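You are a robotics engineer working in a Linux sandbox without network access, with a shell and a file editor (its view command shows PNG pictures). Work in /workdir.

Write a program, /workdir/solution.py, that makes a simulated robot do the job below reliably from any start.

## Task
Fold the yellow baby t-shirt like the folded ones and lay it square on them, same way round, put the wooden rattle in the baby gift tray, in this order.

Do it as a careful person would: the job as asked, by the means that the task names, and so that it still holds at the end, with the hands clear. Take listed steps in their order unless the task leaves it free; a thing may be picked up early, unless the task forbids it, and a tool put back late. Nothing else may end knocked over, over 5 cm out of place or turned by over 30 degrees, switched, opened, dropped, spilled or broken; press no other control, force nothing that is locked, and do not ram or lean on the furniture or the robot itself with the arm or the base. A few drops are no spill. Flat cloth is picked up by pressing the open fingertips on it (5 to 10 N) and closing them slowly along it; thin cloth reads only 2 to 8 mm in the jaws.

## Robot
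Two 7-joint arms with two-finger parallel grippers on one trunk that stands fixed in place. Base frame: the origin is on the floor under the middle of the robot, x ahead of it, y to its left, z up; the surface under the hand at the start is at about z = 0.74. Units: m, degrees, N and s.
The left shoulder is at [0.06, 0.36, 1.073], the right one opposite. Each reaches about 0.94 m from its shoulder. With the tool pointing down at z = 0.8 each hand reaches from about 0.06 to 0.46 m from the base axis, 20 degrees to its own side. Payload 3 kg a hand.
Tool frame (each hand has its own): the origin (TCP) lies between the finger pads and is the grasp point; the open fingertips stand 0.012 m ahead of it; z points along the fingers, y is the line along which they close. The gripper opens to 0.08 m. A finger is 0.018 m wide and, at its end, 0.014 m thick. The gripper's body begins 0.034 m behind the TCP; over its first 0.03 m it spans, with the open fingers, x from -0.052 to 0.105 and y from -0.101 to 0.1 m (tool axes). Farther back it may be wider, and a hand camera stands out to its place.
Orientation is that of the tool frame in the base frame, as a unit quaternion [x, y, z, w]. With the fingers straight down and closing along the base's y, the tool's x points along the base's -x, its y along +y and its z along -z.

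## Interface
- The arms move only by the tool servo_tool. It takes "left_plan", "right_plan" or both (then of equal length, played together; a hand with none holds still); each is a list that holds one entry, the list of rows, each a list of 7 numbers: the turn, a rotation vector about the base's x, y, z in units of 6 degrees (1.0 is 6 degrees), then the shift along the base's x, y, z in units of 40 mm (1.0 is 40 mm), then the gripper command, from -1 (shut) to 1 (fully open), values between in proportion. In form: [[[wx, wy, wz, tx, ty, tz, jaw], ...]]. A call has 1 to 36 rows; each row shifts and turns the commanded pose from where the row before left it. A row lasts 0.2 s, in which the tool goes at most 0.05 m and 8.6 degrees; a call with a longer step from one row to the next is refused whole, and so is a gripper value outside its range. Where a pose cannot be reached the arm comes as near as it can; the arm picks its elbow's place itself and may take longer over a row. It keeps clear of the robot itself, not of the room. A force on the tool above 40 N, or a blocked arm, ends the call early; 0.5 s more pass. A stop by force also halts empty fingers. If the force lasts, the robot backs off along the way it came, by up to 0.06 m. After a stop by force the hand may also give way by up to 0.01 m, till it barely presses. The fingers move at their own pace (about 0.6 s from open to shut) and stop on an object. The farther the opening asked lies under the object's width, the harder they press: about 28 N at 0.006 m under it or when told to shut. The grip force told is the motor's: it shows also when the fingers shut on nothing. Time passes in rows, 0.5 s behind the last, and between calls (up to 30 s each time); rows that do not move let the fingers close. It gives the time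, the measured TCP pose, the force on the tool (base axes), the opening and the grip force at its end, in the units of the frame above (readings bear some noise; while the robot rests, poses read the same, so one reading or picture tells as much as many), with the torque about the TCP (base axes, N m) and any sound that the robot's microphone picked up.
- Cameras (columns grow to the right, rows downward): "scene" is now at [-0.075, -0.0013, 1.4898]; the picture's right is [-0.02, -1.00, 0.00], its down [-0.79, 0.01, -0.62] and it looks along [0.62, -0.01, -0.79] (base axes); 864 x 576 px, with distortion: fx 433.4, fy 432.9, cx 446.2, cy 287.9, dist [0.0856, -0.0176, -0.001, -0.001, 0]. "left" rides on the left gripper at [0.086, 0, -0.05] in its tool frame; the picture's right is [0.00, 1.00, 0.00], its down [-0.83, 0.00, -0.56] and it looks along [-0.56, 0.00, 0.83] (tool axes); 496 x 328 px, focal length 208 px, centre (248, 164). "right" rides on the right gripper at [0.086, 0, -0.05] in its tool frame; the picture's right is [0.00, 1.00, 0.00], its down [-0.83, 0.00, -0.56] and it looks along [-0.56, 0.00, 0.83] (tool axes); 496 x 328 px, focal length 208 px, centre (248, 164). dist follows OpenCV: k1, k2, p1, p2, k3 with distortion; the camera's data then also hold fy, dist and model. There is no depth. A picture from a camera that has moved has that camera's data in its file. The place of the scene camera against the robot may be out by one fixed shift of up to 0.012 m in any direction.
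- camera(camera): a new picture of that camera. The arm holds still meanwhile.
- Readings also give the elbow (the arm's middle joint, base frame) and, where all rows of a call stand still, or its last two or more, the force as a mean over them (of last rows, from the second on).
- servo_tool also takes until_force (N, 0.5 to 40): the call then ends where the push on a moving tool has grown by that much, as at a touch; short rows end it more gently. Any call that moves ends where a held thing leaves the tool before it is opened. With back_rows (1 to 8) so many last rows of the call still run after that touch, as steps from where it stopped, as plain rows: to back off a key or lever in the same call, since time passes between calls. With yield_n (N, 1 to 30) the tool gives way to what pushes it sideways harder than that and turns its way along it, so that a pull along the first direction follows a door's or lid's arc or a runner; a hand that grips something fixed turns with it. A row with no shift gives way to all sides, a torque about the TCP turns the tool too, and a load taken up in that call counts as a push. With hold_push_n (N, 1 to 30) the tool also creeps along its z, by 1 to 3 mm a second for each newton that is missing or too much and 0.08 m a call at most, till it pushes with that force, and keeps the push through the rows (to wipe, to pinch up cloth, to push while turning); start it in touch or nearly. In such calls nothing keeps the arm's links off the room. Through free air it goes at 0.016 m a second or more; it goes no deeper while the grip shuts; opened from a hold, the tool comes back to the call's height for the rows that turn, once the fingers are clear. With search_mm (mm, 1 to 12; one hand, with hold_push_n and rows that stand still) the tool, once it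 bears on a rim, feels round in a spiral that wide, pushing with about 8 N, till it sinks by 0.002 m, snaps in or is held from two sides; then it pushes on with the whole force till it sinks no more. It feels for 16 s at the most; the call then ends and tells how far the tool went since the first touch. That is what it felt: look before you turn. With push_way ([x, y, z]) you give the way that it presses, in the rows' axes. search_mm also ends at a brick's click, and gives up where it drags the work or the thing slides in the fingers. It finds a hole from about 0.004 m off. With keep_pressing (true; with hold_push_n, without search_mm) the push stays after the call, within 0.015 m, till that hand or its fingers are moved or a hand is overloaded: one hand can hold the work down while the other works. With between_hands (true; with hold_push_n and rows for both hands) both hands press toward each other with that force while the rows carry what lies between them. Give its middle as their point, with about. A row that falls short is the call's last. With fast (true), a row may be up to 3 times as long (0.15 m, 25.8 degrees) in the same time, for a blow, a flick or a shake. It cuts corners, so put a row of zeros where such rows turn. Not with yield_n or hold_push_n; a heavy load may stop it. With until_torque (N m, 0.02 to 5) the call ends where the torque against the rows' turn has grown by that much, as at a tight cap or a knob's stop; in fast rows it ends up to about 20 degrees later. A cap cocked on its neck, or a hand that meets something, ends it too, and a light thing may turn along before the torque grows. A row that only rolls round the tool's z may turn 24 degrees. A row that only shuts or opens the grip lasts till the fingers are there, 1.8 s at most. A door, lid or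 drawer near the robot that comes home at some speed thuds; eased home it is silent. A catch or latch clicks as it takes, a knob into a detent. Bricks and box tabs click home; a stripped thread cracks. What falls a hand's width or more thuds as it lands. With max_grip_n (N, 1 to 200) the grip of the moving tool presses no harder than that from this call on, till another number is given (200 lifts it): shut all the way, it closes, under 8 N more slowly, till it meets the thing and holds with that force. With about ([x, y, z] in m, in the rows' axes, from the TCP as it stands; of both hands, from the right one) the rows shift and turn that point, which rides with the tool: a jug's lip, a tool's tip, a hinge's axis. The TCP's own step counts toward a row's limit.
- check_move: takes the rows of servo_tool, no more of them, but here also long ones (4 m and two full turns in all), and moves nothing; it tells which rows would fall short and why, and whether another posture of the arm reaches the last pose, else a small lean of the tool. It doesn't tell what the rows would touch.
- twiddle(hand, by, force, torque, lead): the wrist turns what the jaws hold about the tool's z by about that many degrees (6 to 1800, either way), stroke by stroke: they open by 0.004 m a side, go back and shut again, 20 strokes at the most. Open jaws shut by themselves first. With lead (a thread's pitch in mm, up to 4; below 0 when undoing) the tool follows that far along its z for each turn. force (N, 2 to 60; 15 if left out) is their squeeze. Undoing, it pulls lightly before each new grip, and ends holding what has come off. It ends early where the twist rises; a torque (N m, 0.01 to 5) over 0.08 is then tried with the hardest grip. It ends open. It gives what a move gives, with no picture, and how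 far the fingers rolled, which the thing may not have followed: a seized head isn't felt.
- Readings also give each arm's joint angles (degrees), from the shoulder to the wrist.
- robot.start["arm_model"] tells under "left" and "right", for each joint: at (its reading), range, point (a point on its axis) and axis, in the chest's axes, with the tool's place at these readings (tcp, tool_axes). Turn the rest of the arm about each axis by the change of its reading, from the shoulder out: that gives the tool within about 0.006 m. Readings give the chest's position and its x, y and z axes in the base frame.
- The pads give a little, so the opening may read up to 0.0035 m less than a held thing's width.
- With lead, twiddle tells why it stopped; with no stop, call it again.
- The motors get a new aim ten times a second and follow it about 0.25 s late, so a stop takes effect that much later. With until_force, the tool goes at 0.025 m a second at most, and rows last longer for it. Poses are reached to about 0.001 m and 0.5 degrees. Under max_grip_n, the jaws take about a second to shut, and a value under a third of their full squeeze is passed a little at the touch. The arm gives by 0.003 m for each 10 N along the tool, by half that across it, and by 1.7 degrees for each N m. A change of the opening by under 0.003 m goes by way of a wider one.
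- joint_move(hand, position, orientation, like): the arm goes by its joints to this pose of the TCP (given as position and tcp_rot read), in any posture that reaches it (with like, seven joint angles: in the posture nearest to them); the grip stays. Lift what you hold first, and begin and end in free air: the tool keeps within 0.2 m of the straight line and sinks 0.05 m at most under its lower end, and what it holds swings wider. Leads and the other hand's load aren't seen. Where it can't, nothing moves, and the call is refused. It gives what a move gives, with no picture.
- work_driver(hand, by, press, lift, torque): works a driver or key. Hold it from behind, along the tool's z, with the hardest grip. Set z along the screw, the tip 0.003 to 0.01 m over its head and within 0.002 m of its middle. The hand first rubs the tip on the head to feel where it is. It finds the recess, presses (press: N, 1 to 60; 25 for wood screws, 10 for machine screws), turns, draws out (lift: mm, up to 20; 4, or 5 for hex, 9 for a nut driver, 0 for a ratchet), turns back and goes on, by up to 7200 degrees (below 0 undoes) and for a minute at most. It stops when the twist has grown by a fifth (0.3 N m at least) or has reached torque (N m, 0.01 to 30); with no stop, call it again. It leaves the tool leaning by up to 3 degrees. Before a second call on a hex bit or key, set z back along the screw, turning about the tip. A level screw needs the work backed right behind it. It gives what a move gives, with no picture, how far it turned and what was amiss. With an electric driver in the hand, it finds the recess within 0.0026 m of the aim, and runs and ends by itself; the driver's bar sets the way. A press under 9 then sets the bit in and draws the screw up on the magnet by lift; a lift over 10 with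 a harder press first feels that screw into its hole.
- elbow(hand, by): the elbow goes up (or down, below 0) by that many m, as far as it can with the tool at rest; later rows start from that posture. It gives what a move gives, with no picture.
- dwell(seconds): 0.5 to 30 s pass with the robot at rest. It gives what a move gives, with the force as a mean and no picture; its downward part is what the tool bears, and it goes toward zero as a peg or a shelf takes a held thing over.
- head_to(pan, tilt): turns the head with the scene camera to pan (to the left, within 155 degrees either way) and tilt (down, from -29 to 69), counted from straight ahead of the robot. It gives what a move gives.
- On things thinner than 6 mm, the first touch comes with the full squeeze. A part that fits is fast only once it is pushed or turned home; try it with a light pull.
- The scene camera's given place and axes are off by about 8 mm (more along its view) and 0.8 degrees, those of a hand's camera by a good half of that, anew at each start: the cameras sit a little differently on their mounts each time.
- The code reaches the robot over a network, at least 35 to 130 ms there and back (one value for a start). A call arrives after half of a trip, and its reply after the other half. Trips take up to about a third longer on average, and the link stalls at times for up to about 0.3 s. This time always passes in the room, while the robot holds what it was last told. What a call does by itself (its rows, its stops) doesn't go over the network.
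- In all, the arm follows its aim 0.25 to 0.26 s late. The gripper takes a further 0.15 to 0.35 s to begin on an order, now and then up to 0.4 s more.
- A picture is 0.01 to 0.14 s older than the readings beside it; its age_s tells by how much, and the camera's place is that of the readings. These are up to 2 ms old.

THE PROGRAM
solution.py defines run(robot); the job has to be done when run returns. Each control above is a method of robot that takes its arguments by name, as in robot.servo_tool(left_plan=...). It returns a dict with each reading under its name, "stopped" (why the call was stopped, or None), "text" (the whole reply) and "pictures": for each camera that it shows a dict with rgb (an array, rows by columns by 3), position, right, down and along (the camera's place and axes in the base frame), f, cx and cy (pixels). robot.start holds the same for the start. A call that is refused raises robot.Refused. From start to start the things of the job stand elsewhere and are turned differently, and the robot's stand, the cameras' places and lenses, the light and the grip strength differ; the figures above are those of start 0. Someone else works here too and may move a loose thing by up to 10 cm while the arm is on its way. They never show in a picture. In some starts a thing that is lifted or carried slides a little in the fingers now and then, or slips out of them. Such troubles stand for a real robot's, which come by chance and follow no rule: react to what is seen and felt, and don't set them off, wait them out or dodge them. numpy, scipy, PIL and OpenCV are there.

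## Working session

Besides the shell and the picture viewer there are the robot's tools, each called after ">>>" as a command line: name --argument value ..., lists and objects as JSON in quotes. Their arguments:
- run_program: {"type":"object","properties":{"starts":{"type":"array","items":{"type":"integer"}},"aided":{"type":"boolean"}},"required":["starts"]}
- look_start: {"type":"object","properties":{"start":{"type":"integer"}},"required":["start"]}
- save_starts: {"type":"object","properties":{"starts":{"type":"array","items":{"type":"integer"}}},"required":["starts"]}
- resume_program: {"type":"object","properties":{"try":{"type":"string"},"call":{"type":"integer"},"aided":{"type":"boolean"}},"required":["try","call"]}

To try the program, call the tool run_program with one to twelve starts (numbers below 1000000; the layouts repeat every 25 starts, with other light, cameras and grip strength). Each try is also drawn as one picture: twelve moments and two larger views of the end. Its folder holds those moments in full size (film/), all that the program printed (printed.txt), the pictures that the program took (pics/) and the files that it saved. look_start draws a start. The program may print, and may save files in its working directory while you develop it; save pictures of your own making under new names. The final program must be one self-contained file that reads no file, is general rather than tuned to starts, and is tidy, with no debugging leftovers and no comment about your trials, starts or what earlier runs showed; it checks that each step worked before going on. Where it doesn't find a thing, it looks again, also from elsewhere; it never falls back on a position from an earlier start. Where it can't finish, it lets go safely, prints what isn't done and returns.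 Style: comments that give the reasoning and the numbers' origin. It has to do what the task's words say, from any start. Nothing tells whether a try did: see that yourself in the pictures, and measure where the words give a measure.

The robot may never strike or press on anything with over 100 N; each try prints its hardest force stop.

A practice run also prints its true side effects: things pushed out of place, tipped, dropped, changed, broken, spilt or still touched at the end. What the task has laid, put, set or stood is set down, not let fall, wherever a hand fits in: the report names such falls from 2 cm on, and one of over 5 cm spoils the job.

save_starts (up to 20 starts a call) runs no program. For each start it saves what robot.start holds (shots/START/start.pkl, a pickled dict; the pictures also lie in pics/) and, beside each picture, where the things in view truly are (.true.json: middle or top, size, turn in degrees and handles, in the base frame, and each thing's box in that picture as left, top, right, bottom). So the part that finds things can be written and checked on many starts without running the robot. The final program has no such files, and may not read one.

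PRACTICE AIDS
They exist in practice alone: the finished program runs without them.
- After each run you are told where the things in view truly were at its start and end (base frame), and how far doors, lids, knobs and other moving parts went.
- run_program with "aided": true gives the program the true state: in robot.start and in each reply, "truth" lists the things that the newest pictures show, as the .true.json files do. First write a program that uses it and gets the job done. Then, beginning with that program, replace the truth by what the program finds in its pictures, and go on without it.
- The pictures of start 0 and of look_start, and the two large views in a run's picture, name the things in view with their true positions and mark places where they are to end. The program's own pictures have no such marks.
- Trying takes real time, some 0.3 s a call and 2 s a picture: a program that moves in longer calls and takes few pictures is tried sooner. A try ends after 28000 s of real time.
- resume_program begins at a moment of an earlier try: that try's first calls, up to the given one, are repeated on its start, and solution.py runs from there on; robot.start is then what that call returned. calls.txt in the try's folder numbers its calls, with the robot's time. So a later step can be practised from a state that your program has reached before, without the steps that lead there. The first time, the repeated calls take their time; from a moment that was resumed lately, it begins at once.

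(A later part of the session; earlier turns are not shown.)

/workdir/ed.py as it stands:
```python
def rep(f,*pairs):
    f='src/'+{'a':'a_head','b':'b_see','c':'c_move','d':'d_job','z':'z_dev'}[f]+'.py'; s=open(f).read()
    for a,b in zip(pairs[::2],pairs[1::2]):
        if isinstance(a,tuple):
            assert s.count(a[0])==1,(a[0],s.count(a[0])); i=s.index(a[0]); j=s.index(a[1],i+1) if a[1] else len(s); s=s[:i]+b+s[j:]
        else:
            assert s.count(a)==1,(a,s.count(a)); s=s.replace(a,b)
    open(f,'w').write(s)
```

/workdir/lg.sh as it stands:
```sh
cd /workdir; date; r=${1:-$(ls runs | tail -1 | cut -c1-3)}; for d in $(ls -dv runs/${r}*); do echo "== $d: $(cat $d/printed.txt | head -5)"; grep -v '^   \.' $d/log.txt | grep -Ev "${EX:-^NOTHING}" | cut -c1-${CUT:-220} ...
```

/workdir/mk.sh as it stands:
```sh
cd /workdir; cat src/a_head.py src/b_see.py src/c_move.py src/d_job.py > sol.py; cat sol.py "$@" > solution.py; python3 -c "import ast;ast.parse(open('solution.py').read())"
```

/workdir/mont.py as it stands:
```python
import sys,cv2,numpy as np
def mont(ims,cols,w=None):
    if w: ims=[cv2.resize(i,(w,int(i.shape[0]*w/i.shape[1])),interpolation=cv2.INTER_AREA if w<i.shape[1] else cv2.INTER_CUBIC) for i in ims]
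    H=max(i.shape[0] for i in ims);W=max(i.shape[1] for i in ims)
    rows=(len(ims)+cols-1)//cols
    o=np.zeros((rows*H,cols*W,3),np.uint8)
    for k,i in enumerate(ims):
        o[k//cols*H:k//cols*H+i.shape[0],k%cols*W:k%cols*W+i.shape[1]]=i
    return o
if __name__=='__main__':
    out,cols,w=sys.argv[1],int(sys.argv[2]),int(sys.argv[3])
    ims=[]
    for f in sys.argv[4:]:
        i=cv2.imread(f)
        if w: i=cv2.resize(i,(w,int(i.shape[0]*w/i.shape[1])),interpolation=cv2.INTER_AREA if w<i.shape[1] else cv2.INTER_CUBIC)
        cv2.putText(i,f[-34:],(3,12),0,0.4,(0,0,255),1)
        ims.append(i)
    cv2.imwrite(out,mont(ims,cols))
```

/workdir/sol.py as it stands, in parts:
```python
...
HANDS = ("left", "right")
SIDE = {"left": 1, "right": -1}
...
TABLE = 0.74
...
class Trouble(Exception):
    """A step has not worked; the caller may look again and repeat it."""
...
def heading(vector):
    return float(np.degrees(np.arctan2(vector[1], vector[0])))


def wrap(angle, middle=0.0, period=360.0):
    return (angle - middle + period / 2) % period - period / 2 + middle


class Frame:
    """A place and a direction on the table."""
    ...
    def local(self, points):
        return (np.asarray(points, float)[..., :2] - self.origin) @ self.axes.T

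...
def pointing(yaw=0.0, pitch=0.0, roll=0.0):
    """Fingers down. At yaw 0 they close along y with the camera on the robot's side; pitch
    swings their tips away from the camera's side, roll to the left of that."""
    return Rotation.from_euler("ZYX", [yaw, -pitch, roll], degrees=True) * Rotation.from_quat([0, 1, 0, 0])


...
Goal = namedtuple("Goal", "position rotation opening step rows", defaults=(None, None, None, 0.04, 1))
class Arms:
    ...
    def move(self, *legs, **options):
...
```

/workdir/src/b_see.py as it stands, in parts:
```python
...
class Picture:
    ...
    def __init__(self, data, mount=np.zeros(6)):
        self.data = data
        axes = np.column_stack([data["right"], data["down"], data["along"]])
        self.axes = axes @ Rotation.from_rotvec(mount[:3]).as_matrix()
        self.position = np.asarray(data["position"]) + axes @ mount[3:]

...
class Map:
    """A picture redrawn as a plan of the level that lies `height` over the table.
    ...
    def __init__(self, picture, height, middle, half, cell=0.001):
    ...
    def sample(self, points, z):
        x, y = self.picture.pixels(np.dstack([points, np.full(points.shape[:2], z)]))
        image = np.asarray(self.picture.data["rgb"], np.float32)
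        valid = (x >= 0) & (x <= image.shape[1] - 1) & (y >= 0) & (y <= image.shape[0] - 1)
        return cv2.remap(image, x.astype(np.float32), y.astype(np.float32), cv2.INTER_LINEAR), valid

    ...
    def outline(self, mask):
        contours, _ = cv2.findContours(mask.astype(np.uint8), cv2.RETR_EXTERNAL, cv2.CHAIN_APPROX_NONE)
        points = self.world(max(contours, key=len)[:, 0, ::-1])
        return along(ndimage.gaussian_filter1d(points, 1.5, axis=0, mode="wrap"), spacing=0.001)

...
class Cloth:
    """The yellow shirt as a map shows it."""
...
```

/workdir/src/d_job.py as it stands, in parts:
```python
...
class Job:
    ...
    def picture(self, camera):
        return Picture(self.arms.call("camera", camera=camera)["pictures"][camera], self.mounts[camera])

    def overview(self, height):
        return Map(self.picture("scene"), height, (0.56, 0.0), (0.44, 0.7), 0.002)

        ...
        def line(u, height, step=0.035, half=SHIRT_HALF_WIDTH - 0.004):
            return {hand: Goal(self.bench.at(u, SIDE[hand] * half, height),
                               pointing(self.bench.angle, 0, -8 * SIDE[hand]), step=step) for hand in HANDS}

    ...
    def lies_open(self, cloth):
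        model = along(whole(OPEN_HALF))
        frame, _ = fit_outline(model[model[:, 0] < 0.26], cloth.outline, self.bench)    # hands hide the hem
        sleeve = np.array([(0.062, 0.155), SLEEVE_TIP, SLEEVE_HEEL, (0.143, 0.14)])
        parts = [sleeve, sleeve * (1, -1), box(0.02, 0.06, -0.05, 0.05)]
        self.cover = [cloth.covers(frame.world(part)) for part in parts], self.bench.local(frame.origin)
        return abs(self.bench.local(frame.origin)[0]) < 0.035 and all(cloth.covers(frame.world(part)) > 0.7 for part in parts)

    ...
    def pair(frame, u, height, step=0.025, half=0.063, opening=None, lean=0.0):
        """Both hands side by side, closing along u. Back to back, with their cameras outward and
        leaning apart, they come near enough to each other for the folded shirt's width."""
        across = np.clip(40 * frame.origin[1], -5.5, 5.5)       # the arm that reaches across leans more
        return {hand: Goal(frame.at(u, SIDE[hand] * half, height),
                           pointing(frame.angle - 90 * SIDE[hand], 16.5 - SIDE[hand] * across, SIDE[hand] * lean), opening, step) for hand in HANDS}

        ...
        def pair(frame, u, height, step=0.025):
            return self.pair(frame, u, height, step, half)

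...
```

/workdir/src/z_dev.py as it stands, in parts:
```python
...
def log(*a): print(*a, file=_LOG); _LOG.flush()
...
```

View /workdir/v/c.jpg

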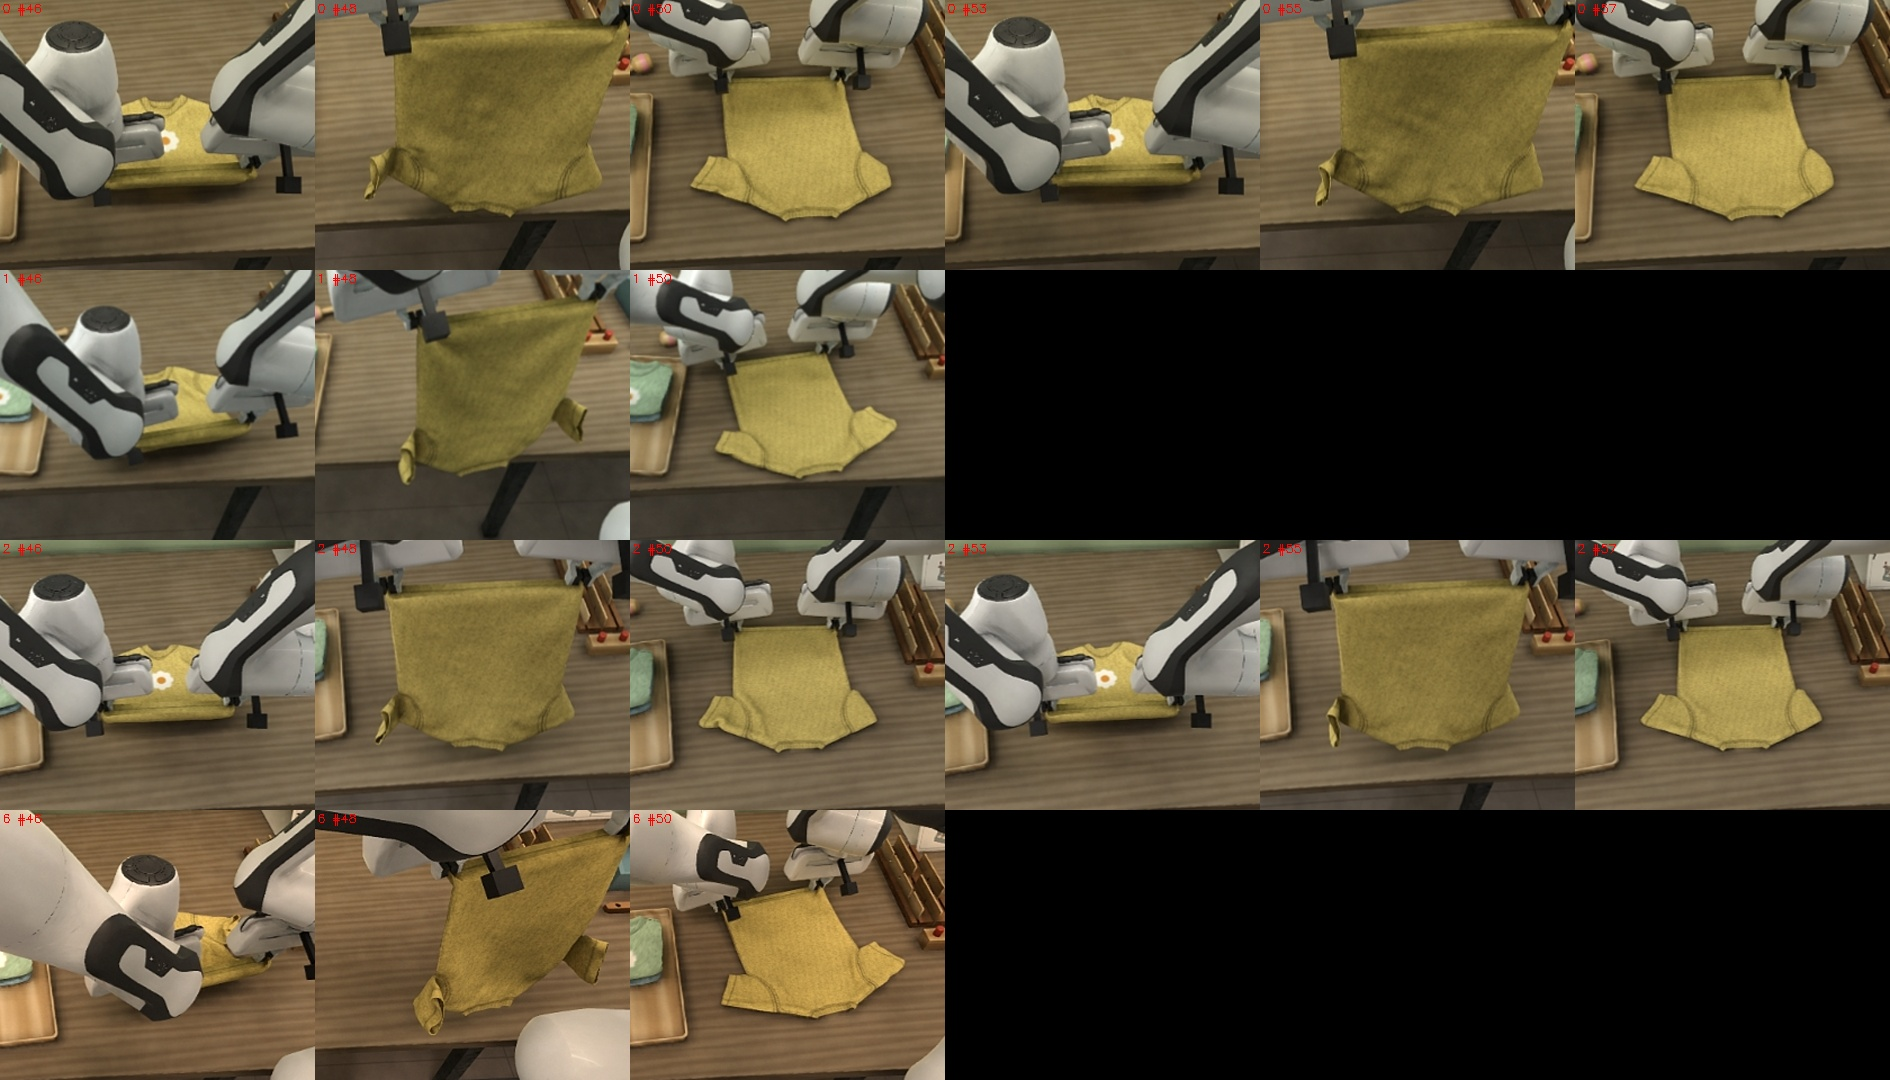

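```bash
cd /workdir; python3 - <<'E'
from ed import rep
rep('b','def __init__(self, picture, height, middle, half, cell=0.001):','def __init__(self, picture, height, middle, half, cell=0.001, wood=None):',
('        # Most of what lies in reach','        self.redness, self'),
'''        if wood is None:        # most of what lies in reach before the robot is bare table
            colours, seen = self.sample(np.moveaxis(np.mgrid[0.38:0.95:0.01, -0.5:0.4:0.01], 0, -1), TABLE)
            if seen.sum() < 100:
                raise Trouble("the table is not in the picture")
            wood = np.median(colours[seen], axis=0)
        self.wood = wood
        red, green, blue = np.moveaxis(np.log((rgb + 4) / (wood + 4)), -1, 0)
''',
'''corners.append((Frame(outline[k] + 0.018 * inward[k], min(edges)[1]), min(bend[k], 75)))''',
'''corners.append((Corner(outline[k] + 0.018 * inward[k], min(edges)[1], heading(inward[k])), min(bend[k], 75)))''',
'def far_corners(cloth):','''Corner = namedtuple("Corner", "origin angle inward")


def far_corners(cloth):''')
rep('d','''        return Map(self.picture("scene"), height, (0.56, 0.0), (0.44, 0.7), 0.002)
''','''        # The table's colour is kept from the first view, since later the arms may hide most of it.
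        plan = Map(self.picture("scene"), height, (0.56, 0.0), (0.44, 0.7), 0.002, self.wood)
        self.wood = plan.wood
        return plan
''','self.stack = self.tray = self.bench = None','self.stack = self.tray = self.bench = self.wood = None',
'''            inward = np.sign(corner.local''','''            corner = Frame(corner.origin, corner.angle)
            inward = np.sign(corner.local''',
'''        def abreast(u, half, height, step=0.03):
''','''        # Each corner is turned to open towards the other hand, so that the cloth is not wrung.
        yaws = {hand: np.clip(corner.angle + wrap(self.bench.angle - 90 * SIDE[hand] - corner.inward), -75, 75)
                for hand, corner in corners.items()}

        def abreast(u, half, height, step=0.03):
''','pointing(self.bench.angle - 15 - 15 * SIDE[hand], 0, -5 * SIDE[hand])','pointing(yaws[hand], 0, -5 * SIDE[hand])',
'abreast(0.22, 0.135, 0.36))','abreast(0.14, 0.145, 0.36))','abreast(0.22, 0.21, 0.36, 0.005)','abreast(0.14, 0.21, 0.36, 0.005)',
('        self.arms.move(abreast(0.3, half, 0.29)','    def lay_out'),
'''        self.arms.move(abreast(0.03, half, 0.29), abreast(0.07, half, 0.24), abreast(0.27, half, 0.06),
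                       abreast(0.3, half, 0.03, 0.02))
        self.arms.move({hand: Goal(opening=0.04, rows=2) for hand in HANDS}, abreast(0.3, half, 0.16))

''',
'pointing(yaw, 6, -4 * SIDE[hand])','pointing(yaw, 6 * side * SIDE[hand], -4 * SIDE[hand])',
('''                       line(0.2, 0.26), line(0.24, 0.38), line(0.33, 0.37))''','        slack = '),
'''                       line(0.2, 0.26), line(0.24, 0.38))
        for _ in range(3):
            self.arms.move(line(-0.02, 0.38))
            self.picture("scene")
            self.arms.move(line(-0.03, 0.34), line(0.02, 0.28), line(0.26, 0.06), line(0.32, 0.035, 0.02))
            if self.lies_open(Cloth(self.overview(0.005))) or _ == 2:
                break
            # Lifted sleeves droop to the side that lay below and would be caught under it again.
            # Laid on the other side in between, they come down on top and fall open.
            self.arms.move(line(0.3, 0.21), line(0.3, 0.36), line(0.33, 0.37))
            self.arms.move(line(0.32, 0.33), line(0.27, 0.27), line(0.04, 0.06))
            self.picture("scene")
            self.arms.move(line(0.06, 0.21), line(0.06, 0.36))
''',
('''        self.arms.move(self.pair(hem, -0.025, 0.05, half=half)''','    def carry'),
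'''        def pair(frame, u, height, step=0.025):
            return self.pair(frame, u, height, step, min(half + 0.002, 0.074))

        self.arms.move(self.pair(hem, -0.025, 0.05, half=half), pair(frame, 0.26, 0.11), pair(frame, 0.16, 0.115),
                       pair(frame, 0.06, 0.06), pair(frame, 0.025, 0.032))
        self.picture("scene")
        self.arms.move({hand: Goal(opening=0.02, rows=2) for hand in HANDS}, pair(frame, 0.0, 0.037, 0.012),
                       self.pair(frame, 0.01, 0.16, 0.04, 0.08))

''')
rep('z','''    elif 'left_position' in r:''','''        for t in r.get('truth') or []:
            if 'own_corners' in t and k['camera'] != 'scene' and _J[0].bench and not {'spread', 'see_stack', 'rattle'} & set(_STK):
                f = _J[0].stack if t['centre'][2] > 0.78 else _J[0].bench
                log('  true', _N[0], *['(%d,%d,%d)' % (*np.round(1000 * f.local(p)), round(1000 * (p[2] - TABLE))) for p in t['own_corners'] + [t['neck']]], 'top', round(t['top_z'] - TABLE, 3), t['lies_open'])
    elif 'left_position' in r:''')
E
bash mk.sh src/z_dev.py; sed -i 's/\^NOTHING/survey|spread|^ +[~^]|File|self\\.|^> /' lg.sh
```

```text
(no output)
```

>>> run_program --starts '[0,2,5,7,8,11]' --aided true

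```text
start 0: the program ran to its end; ended at 267 s after 126 calls; force stops 0; side effects: none; picture: runs/026_start0/film.png
truly, at the start (base frame, m): yellow baby t-shirt middle [0.489, -0.143, 0.761], its own corners (two of the hem, then the upper outer ends) [[0.415, -0.211, 0.742], [0.467, -0.204, 0.761], [0.567, -0.237, 0.743], [0.467, -0.045, 0.741]], the middle of its top edge [0.569, -0.186, 0.748], 26% lying open; wooden rattle middle [0.734, 0.141, 0.76], turned -70.0 degrees; tray top [0.482, 0.197, 0.745], turned -91.0 degrees; folded baby t-shirt middle [0.537, 0.195, 0.775], turned -90.0 degrees; long lavender rose middle [0.696, 0.368, 0.754], turned 180.0 degrees; folded baby t-shirt middle [0.537, 0.194, 0.755], turned -91.0 degrees; short lavender rose middle [0.574, 0.412, 0.754], turned 0.0 degrees; long lavender rose middle [0.696, 0.457, 0.754], turned 180.0 degrees; baby gift tray middle [0.482, 0.197, 0.751], turned -91.0 degrees; handle peg middle [0.565, -0.531, 0.771], turned -90.0 degrees; short lavender rose middle [0.574, 0.502, 0.754], turned 0.0 degrees; peg block middle [0.565, -0.555, 0.757], turned -90.0 degrees; handle peg middle [0.565, -0.579, 0.771], turned -90.0 degrees; short divider middle [0.675, -0.555, 0.768], turned 0.0 degrees; long divider middle [0.75, -0.519, 0.768], turned 0.0 degrees; short lavender rose middle [0.575, 0.562, 0.754], turned 0.0 degrees
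truly, at the end (base frame, m): yellow baby t-shirt middle [0.514, 0.205, 0.794], its own corners (two of the hem, then the upper outer ends) [[0.58, 0.279, 0.75], [0.541, 0.116, 0.781], [0.543, 0.15, 0.8], [0.538, 0.232, 0.81]], the middle of its top edge [0.604, 0.222, 0.789], 34% lying open; wooden rattle middle [0.357, 0.198, 0.765], turned -91.0 degrees; handle peg middle [0.565, -0.531, 0.771], turned -90.0 degrees; handle peg middle [0.565, -0.579, 0.771], turned -90.0 degrees; long lavender rose middle [0.696, 0.457, 0.754], turned 180.0 degrees; peg block middle [0.565, -0.555, 0.757], turned -90.0 degrees; long lavender rose middle [0.696, 0.368, 0.754], turned 180.0 degrees; short divider middle [0.675, -0.555, 0.768], turned 0.0 degrees; short lavender rose middle [0.574, 0.502, 0.754], turned 0.0 degrees; short lavender rose middle [0.575, 0.562, 0.754], turned 0.0 degrees; short lavender rose middle [0.574, 0.412, 0.754], turned 0.0 degrees; stem grid middle [0.392, 0.74, 0.774], turned -68.0 degrees; short lavender rose middle [0.575, 0.622, 0.754], turned 0.0 degrees; long divider middle [0.75, -0.519, 0.768], turned 0.0 degrees; folded baby t-shirt middle [0.537, 0.195, 0.775], turned -90.0 degrees; short divider middle [0.75, -0.591, 0.768], turned 0.0 degrees

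start 2: the program ran to its end; ended at 82 s after 47 calls; force stops 0; side effects: none; picture: runs/026_start2/film.png
truly, at the start (base frame, m): yellow baby t-shirt middle [0.453, 0.011, 0.761], its own corners (two of the hem, then the upper outer ends) [[0.389, -0.066, 0.742], [0.44, -0.053, 0.761], [0.544, -0.071, 0.743], [0.418, 0.105, 0.741]], the middle of its top edge [0.539, -0.02, 0.748], 26% lying open; wooden rattle middle [0.784, 0.337, 0.76], turned -87.0 degrees; tray top [0.482, 0.29, 0.745], turned -82.0 degrees; long lavender rose middle [0.646, 0.518, 0.754], turned 180.0 degrees; folded baby t-shirt middle [0.536, 0.296, 0.775], turned -81.0 degrees; long lavender rose middle [0.646, 0.607, 0.754], turned 180.0 degrees; folded baby t-shirt middle [0.538, 0.302, 0.755], turned -82.0 degrees; baby gift tray middle [0.482, 0.29, 0.751], turned -82.0 degrees; short lavender rose middle [0.524, 0.562, 0.754], turned 0.0 degrees; short lavender rose middle [0.524, 0.652, 0.754], turned 0.0 degrees; short lavender rose middle [0.524, 0.712, 0.754], turned 0.0 degrees
truly, at the end (base frame, m): yellow baby t-shirt middle [0.594, -0.101, 0.747], its own corners (two of the hem, then the upper outer ends) [[0.429, 0.017, 0.742], [0.455, -0.221, 0.75], [0.656, -0.288, 0.741], [0.676, 0.099, 0.741]], the middle of its top edge [0.594, -0.088, 0.742], 70% lying open; wooden rattle middle [0.784, 0.337, 0.76], turned -87.0 degrees; tray top [0.482, 0.29, 0.745], turned -82.0 degrees; handle peg middle [0.515, -0.429, 0.771], turned -90.0 degrees; long lavender rose middle [0.646, 0.518, 0.754], turned 180.0 degrees; handle peg middle [0.515, -0.381, 0.771], turned -90.0 degrees; peg block middle [0.515, -0.405, 0.757], turned -90.0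 degrees; long lavender rose middle [0.646, 0.607, 0.754], turned 180.0 degrees; short lavender rose middle [0.524, 0.562, 0.754], turned 0.0 degrees; short divider middle [0.625, -0.405, 0.768], turned 0.0 degrees; folded baby t-shirt middle [0.536, 0.296, 0.775], turned -81.0 degrees; folded baby t-shirt middle [0.538, 0.302, 0.755], turned -82.0 degrees; baby gift tray middle [0.482, 0.29, 0.751], turned -82.0 degrees; short lavender rose middle [0.524, 0.652, 0.754], turned 0.0 degrees; short divider middle [0.7, -0.441, 0.768], turned 0.0 degrees; short lavender rose middle [0.524, 0.712, 0.754], turned 0.0 degrees
Not done: the fingers have not caught the cloth

start 5: the program ran to its end; ended at 169 s after 84 calls; force stops 0; side effects: none; picture: runs/026_start5/film.png
truly, at the start (base frame, m): yellow baby t-shirt middle [0.516, -0.098, 0.762], its own corners (two of the hem, then the upper outer ends) [[0.433, -0.16, 0.742], [0.488, -0.157, 0.76], [0.585, -0.201, 0.743], [0.505, 0.001, 0.755]], the middle of its top edge [0.591, -0.153, 0.749], 26% lying open; wooden rattle middle [0.8, 0.051, 0.76], turned 61.0 degrees; tray top [0.47, 0.103, 0.745], turned -70.0 degrees; folded baby t-shirt middle [0.522, 0.121, 0.775], turned -69.0 degrees; short lavender rose middle [0.524, 0.362, 0.754], turned 0.0 degrees; folded baby t-shirt middle [0.522, 0.127, 0.755], turned -70.0 degrees; long lavender rose middle [0.646, 0.318, 0.754], turned 180.0 degrees; handle peg middle [0.515, -0.581, 0.771], turned -90.0 degrees; baby gift tray middle [0.47, 0.103, 0.751], turned -70.0 degrees; long lavender rose middle [0.646, 0.407, 0.754], turned 180.0 degrees; short lavender rose middle [0.524, 0.452, 0.754], turned 0.0 degrees; short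 divider middle [0.625, -0.605, 0.768], turned 0.0 degrees; peg block middle [0.515, -0.605, 0.757], turned -90.0 degrees; handle peg middle [0.515, -0.629, 0.771], turned -90.0 degrees; long divider middle [0.7, -0.569, 0.768], turned 0.0 degrees; short lavender rose middle [0.525, 0.512, 0.754], turned 0.0 degrees
truly, at the end (base frame, m): yellow baby t-shirt middle [0.543, -0.262, 0.747], its own corners (two of the hem, then the upper outer ends) [[0.633, -0.133, 0.753], [0.65, -0.353, 0.761], [0.479, -0.339, 0.768], [0.426, -0.103, 0.745]], the middle of its top edge [0.398, -0.316, 0.742], 70% lying open; wooden rattle middle [0.8, 0.051, 0.76], turned 61.0 degrees; tray top [0.47, 0.104, 0.745], turned -70.0 degrees; handle peg middle [0.515, -0.581, 0.771], turned -90.0 degrees; eight-sided vase middle [0.5, 0.69, 0.84], turned -68.0 degrees; handle peg middle [0.515, -0.629, 0.771], turned -90.0 degrees; long lavender rose middle [0.646, 0.407, 0.754], turned 180.0 degrees; peg block middle [0.515, -0.605, 0.757], turned -90.0 degrees; short lavender rose middle [0.525, 0.512, 0.754], turned 0.0 degrees; short lavender rose middle [0.524, 0.452, 0.754], turned 0.0 degrees; short lavender rose middle [0.525, 0.572, 0.754], turned 0.0 degrees; short divider middle [0.625, -0.605, 0.768], turned 0.0 degrees; long lavender rose middle [0.646, 0.318, 0.754], turned 180.0 degrees; stem grid middle [0.342, 0.69, 0.774], turned -68.0 degrees; short lavender rose middle [0.524, 0.362, 0.754], turned 0.0 degrees; long divider middle [0.7, -0.569, 0.768], turned 0.0 degrees
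Not done: the fingers have not caught the cloth

start 7: the program ran to its end; ended at 162 s after 84 calls; force stops 0; side effects: bg tee is still touched; picture: runs/026_start7/film.png
truly, at the start (base frame, m): yellow baby t-shirt middle [0.407, -0.243, 0.761], its own corners (two of the hem, then the upper outer ends) [[0.346, -0.323, 0.742], [0.397, -0.307, 0.761], [0.501, -0.322, 0.743], [0.369, -0.151, 0.741]], the middle of its top edge [0.494, -0.271, 0.748], 27% lying open; wooden rattle middle [0.759, 0.045, 0.76], turned 145.0 degrees; tray top [0.451, 0.044, 0.745], turned -87.0 degrees; short lavender rose middle [0.524, 0.262, 0.754], turned 0.0 degrees; folded baby t-shirt middle [0.506, 0.045, 0.775], turned -87.0 degrees; long lavender rose middle [0.646, 0.218, 0.754], turned 180.0 degrees; folded baby t-shirt middle [0.508, 0.047, 0.755], turned -88.0 degrees; short lavender rose middle [0.524, 0.352, 0.754], turned 0.0 degrees; long lavender rose middle [0.646, 0.307, 0.754], turned 180.0 degrees; baby gift tray middle [0.451, 0.044, 0.751], turned -87.0 degrees; short lavender rose middle [0.524, 0.412, 0.754], turned 0.0 degrees; short lavender rose middle [0.524, 0.472, 0.754], turned 0.0 degrees
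truly, at the end (base frame, m): yellow baby t-shirt middle [0.461, -0.463, 0.828], its own corners (two of the hem, then the upper outer ends) [[0.37, -0.458, 0.795], [0.551, -0.435, 0.761], [0.452, -0.501, 0.741], [0.476, -0.432, 0.991]], the middle of its top edge [0.369, -0.482, 0.824], 22% lying open; wooden rattle middle [0.759, 0.045, 0.76], turned 145.0 degrees; tray top [0.451, 0.044, 0.745], turned -87.0 degrees; eight-sided vase middle [0.5, 0.59, 0.84], turned -67.0 degrees; stem grid middle [0.342, 0.59, 0.774], turned -67.0 degrees; handle peg middle [0.515, -0.681, 0.771], turned -90.0 degrees; short lavender rose middle [0.524, 0.472, 0.754], turned 0.0 degrees; short lavender rose middle [0.524, 0.412, 0.754], turned 0.0 degrees; long lavender rose middle [0.646, 0.307, 0.754], turned 180.0 degrees; handle peg middle [0.515, -0.729, 0.771], turned -90.0 degrees; peg block middle [0.515, -0.705, 0.757], turned -90.0 degrees; short lavender rose middle [0.524, 0.352, 0.754], turned 0.0 degrees; short divider middle [0.625, -0.705, 0.768], turned 0.0 degrees; bow collar middle [0.68, 0.59, 0.755], turned 90.0 degrees; long lavender rose middle [0.646, 0.218, 0.754], turned 180.0 degrees; long divider middle [0.7, -0.669, 0.768], turned 0.0 degrees
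Not done: the fingers have not caught the cloth

start 8: the program ran to its end; ended at 256 s after 126 calls; force stops 0; side effects: none; picture: runs/026_start8/film.png
truly, at the start (base frame, m): yellow baby t-shirt middle [0.508, -0.05, 0.761], its own corners (two of the hem, then the upper outer ends) [[0.429, -0.112, 0.742], [0.482, -0.11, 0.761], [0.579, -0.151, 0.743], [0.496, 0.049, 0.741]], the middle of its top edge [0.585, -0.101, 0.748], 27% lying open; wooden rattle middle [0.76, 0.211, 0.76], turned -73.0 degrees; tray top [0.44, 0.212, 0.745], turned -104.0 degrees; long lavender rose middle [0.646, 0.418, 0.754], turned 180.0 degrees; short lavender rose middle [0.524, 0.462, 0.754], turned 0.0 degrees; folded baby t-shirt middle [0.492, 0.198, 0.775], turned -103.0 degrees; long lavender rose middle [0.646, 0.507, 0.754], turned 180.0 degrees; short lavender rose middle [0.524, 0.552, 0.754], turned 0.0 degrees; folded baby t-shirt middle [0.492, 0.19, 0.755], turned -104.0 degrees; long divider middle [0.7, -0.469, 0.768], turned 0.0 degrees; handle peg middle [0.515, -0.481, 0.771], turned -90.0 degrees; baby gift tray middle [0.44, 0.212, 0.751], turned -104.0 degrees; short lavender rose middle [0.524, 0.612, 0.754], turned 0.0 degrees; short divider middle [0.625, -0.505, 0.768], turned 0.0 degrees; peg block middle [0.515, -0.505, 0.757], turned -90.0 degrees; divider stand middle [0.7, -0.505, 0.749], turned 0.0 degrees
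truly, at the end (base frame, m): yellow baby t-shirt middle [0.483, 0.212, 0.795], its own corners (two of the hem, then the upper outer ends) [[0.554, 0.291, 0.766], [0.483, 0.119, 0.78], [0.517, 0.18, 0.791], [0.542, 0.226, 0.805]], the middle of its top edge [0.583, 0.201, 0.787], 36% lying open; wooden rattle middle [0.316, 0.239, 0.765], turned -104.0 degrees; handle peg middle [0.515, -0.481, 0.771], turned -90.0 degrees; handle peg middle [0.515, -0.529, 0.771], turned -90.0 degrees; long lavender rose middle [0.646, 0.507, 0.754], turned 180.0 degrees; peg block middle [0.515, -0.505, 0.757], turned -90.0 degrees; long lavender rose middle [0.646, 0.418, 0.754], turned 180.0 degrees; short divider middle [0.625, -0.505, 0.768], turned 0.0 degrees; short lavender rose middle [0.524, 0.462, 0.754], turned 0.0 degrees; short lavender rose middle [0.524, 0.552, 0.754], turned 0.0 degrees; short lavender rose middle [0.524, 0.612, 0.754], turned 0.0 degrees; eight-sided vase middle [0.5, 0.79, 0.84], turned -67.0 degrees; long divider middle [0.7, -0.469, 0.768], turned 0.0 degrees; short divider middle [0.7, -0.541, 0.768], turned 0.0 degrees; short lavender rose middle [0.524, 0.672, 0.754], turned 0.0 degrees; divider stand middle [0.7, -0.505, 0.749], turned 0.0 degrees

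start 11: the program ran to its end; ended at 274 s after 125 calls; force stops 0; side effects: none; picture: runs/026_start11/film.png
truly, at the start (base frame, m): yellow baby t-shirt middle [0.514, -0.185, 0.761], its own corners (two of the hem, then the upper outer ends) [[0.451, -0.263, 0.742], [0.502, -0.249, 0.761], [0.606, -0.266, 0.743], [0.478, -0.092, 0.741]], the middle of its top edge [0.6, -0.215, 0.748], 27% lying open; wooden rattle middle [0.744, 0.128, 0.76], turned -97.0 degrees; tray top [0.474, 0.055, 0.745], turned -92.0 degrees; long lavender rose middle [0.696, 0.268, 0.754], turned 180.0 degrees; short lavender rose middle [0.574, 0.312, 0.754], turned 0.0 degrees; long lavender rose middle [0.696, 0.357, 0.754], turned 180.0 degrees; short lavender rose middle [0.574, 0.402, 0.754], turned 0.0 degrees; folded baby t-shirt middle [0.528, 0.052, 0.775], turned -92.0 degrees; folded baby t-shirt middle [0.528, 0.05, 0.755], turned -93.0 degrees; short lavender rose middle [0.574, 0.462, 0.754], turned 0.0 degrees; baby gift tray middle [0.474, 0.055, 0.751], turned -92.0 degrees; short lavender rose middle [0.574, 0.522, 0.754], turned 0.0 degrees; handle peg middle [0.565, -0.631, 0.771], turned -90.0 degrees; peg block middle [0.565, -0.655, 0.757], turned -90.0 degrees; handle peg middle [0.565, -0.679, 0.771], turned -90.0 degrees; short divider middle [0.675, -0.655, 0.768], turned 0.0 degrees
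truly, at the end (base frame, m): yellow baby t-shirt middle [0.513, 0.084, 0.79], its own corners (two of the hem, then the upper outer ends) [[0.573, 0.15, 0.778], [0.505, -0.039, 0.764], [0.583, -0.015, 0.78], [0.546, 0.138, 0.797]], the middle of its top edge [0.606, 0.149, 0.775], 45% lying open; wooden rattle middle [0.351, 0.063, 0.765], turned -88.0 degrees; tray top [0.476, 0.067, 0.745], turned -89.0 degrees; eight-sided vase middle [0.55, 0.64, 0.84], turned -67.0 degrees; handle peg middle [0.565, -0.631, 0.771], turned -90.0 degrees; stem grid middle [0.392, 0.64, 0.774], turned -67.0 degrees; long lavender rose middle [0.696, 0.357, 0.754], turned 180.0 degrees; handle peg middle [0.565, -0.679, 0.771], turned -90.0 degrees; peg block middle [0.565, -0.655, 0.757], turned -90.0 degrees; short lavender rose middle [0.574, 0.522, 0.754], turned 0.0 degrees; short lavender rose middle [0.574, 0.462, 0.754], turned 0.0 degrees; short lavender rose middle [0.574, 0.402, 0.754], turned 0.0 degrees; long lavender rose middle [0.696, 0.268, 0.754], turned 180.0 degrees; short divider middle [0.675, -0.655, 0.768], turned 0.0 degrees; short lavender rose middle [0.574, 0.312, 0.754], turned 0.0 degrees; long divider middle [0.75, -0.619, 0.768], turned 0.0 degrees
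```

```bash
cd /workdir; bash lg.sh | grep -v pinched; python3 rep.py - 220
```

```text
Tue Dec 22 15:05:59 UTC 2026
== runs/026_start0: 
  bench F(0.355,-0.180,1.5) stack F(0.536,0.195,-2.0) tray F(0.482,0.198,-1.0)
  true 22 (59,-33,2) (111,-27,21) (210,-63,3) (115,132,1) (214,-12,8) top 0.062 0.26
  true 38 (80,119,2) (87,-138,11) (296,-207,1) (309,182,1) (244,-2,2) top 0.03 0.7
  open False ([0.2473404255319149, 0.14411027568922305, 1.0], array([0.05, 0.  ]))
  open False ([0.44501278772378516, 0.9640102827763496, 1.0], array([ 0.046, -0.008]))
  open False ([0.43908629441624364, 0.3986842105263158, 1.0], array([0.047, 0.   ]))
  true 68 (318,128,13) (311,-118,17) (127,-130,1) (100,145,16) (44,5,5) top 0.032 0.81
  true 76 (318,128,14) (283,-105,17) (114,-37,10) (99,141,16) (45,2,2) top 0.037 0.67
  true 84 (282,117,22) (285,-105,16) (114,-64,11) (110,30,5) (46,4,2) top 0.036 0.56
  true 99 (50,77,4) (8,-98,2) (92,-61,9) (105,28,5) (30,10,2) top 0.044 0.36
  true 111 (41,86,10) (8,-78,41) (9,-44,60) (1,38,70) (67,30,49) top 0.081 0.34
END 126 real 634
== runs/026_start2: Not done: the fingers have not caught the cloth
  bench F(0.360,-0.080,0.0) stack F(0.534,0.296,6.8) tray F(0.482,0.291,7.8)
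  true 22 (29,14,2) (80,27,21) (184,9,3) (58,185,1) (179,60,8) top 0.062 0.26
  true 38 (79,108,2) (93,-124,4) (296,-208,1) (316,180,2) (236,-7,2) top 0.031 0.7
TROUBLE 43 lay_out/pinch the fingers have not caught the cloth
END 47 real 192
== runs/026_start5: Not done: the fingers have not caught the cloth
  bench F(0.345,-0.310,12.0) stack F(0.521,0.120,19.1) tray F(0.470,0.103,20.1)
  true 22 (117,128,2) (172,120,20) (258,57,3) (221,271,15) (274,102,9) top 0.063 0.26
  true 38 (97,130,7) (94,-112,9) (292,-193,1) (280,202,5) (222,3,2) top 0.026 0.68
  open False ([0.9921259842519685, 0.7281045751633987, 1.0], array([ 0.05, -0.  ]))
  open False ([0.9834815756035579, 0.689922480620155, 1.0], array([0.049, 0.003]))
  open False ([0.9619422572178478, 0.6143039591315453, 1.0], array([ 0.051, -0.005]))
  true 68 (320,113,14) (311,-120,15) (126,-132,1) (123,186,8) (50,-15,2) top 0.027 0.84
  true 76 (319,113,13) (290,-105,21) (125,-56,28) (122,186,5) (52,-17,2) top 0.042 0.7
TROUBLE 80 fold_side/pinch the fingers have not caught the cloth
END 84 real 466
== runs/026_start7: Not done: the fingers have not caught the cloth
  bench F(0.347,-0.359,16.5) stack F(0.506,0.045,1.7) tray F(0.450,0.044,2.7)
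  true 22 (9,35,2) (62,36,21) (158,-8,3) (80,194,1) (166,43,8) top 0.062 0.27
  true 38 (87,123,2) (81,-136,9) (294,-213,5) (312,172,1) (241,-12,2) top 0.037 0.7
  open False ([0.9961038961038962, 0.9805194805194806, 1.0], array([ 0.042, -0.009]))
  open False ([0.9948253557567918, 0.7053571428571429, 1.0], array([ 0.042, -0.001]))
  open False ([0.9960732984293194, 0.7109375, 1.0], array([0.039, 0.002]))
  true 68 (321,126,16) (311,-123,19) (121,-130,1) (118,197,9) (42,-4,2) top 0.027 0.87
  true 76 (321,125,19) (281,-109,22) (115,-37,18) (119,195,8) (42,-6,2) top 0.046 0.7
TROUBLE 80 fold_side/pinch the fingers have not caught the cloth
END 84 real 464
== runs/026_start8: 
  bench F(0.350,-0.190,1.5) stack F(0.491,0.197,-14.5) tray F(0.439,0.212,-13.5)
  true 22 (81,76,2) (134,77,21) (230,33,3) (152,235,1) (237,83,8) top 0.062 0.27
  true 38 (73,119,2) (93,-137,11) (294,-197,1) (307,200,2) (241,5,2) top 0.026 0.72
  open False ([0.19924337957124844, 0.9577278731836195, 1.0], array([0.038, 0.009]))
  open False ([0.3179419525065963, 0.9582278481012658, 1.0], array([0.039, 0.008]))
  open False ([0.38838709677419353, 0.9858247422680413, 1.0], array([0.036, 0.005]))
  true 68 (321,128,20) (313,-119,19) (107,-188,3) (100,135,15) (41,14,2) top 0.031 0.85
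  true 76 (327,126,25) (298,-110,27) (98,9,7) (100,134,15) (43,13,2) top 0.034 0.69
  true 84 (351,38,11) (298,-111,25) (102,-3,7) (112,17,4) (41,12,2) top 0.039 0.55
  true 99 (44,34,31) (72,-87,16) (89,0,6) (99,18,5) (28,12,2) top 0.04 0.31
  true 110 (37,107,26) (12,-78,41) (29,-10,51) (42,40,65) (88,27,47) top 0.077 0.36
END 126 real 617
== runs/026_start11: 
  bench F(0.347,-0.339,15.0) stack F(0.527,0.052,-2.9) tray F(0.473,0.056,-1.9)
  true 22 (120,47,2) (173,47,21) (269,4,3) (190,205,1) (276,55,8) top 0.062 0.27
  true 38 (85,122,2) (83,-138,9) (295,-210,1) (322,180,3) (239,-6,2) top 0.03 0.72
  open False ([0.06835443037974684, 0.13227513227513227, 1.0], array([ 0.05 , -0.005]))
  open False ([0.1220159151193634, 0.35968379446640314, 1.0], array([ 0.049, -0.003]))
  open False ([0.31772151898734174, 0.38903061224489793, 1.0], array([ 0.046, -0.005]))
  true 68 (320,124,18) (318,-120,16) (103,-140,18) (99,138,17) (47,-5,3) top 0.027 0.82
  true 76 (319,123,19) (287,-110,19) (105,1,6) (98,134,16) (46,-7,2) top 0.034 0.66
  true 84 (290,108,22) (290,-111,17) (108,-24,11) (117,-6,10) (49,-7,2) top 0.039 0.56
  true 99 (24,37,2) (165,-123,9) (91,-27,13) (107,-8,5) (37,6,2) top 0.05 0.34
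  true 110 (42,84,39) (-24,-104,24) (53,-80,40) (16,73,57) (76,84,36) top 0.091 0.44
END 125 real 651
```

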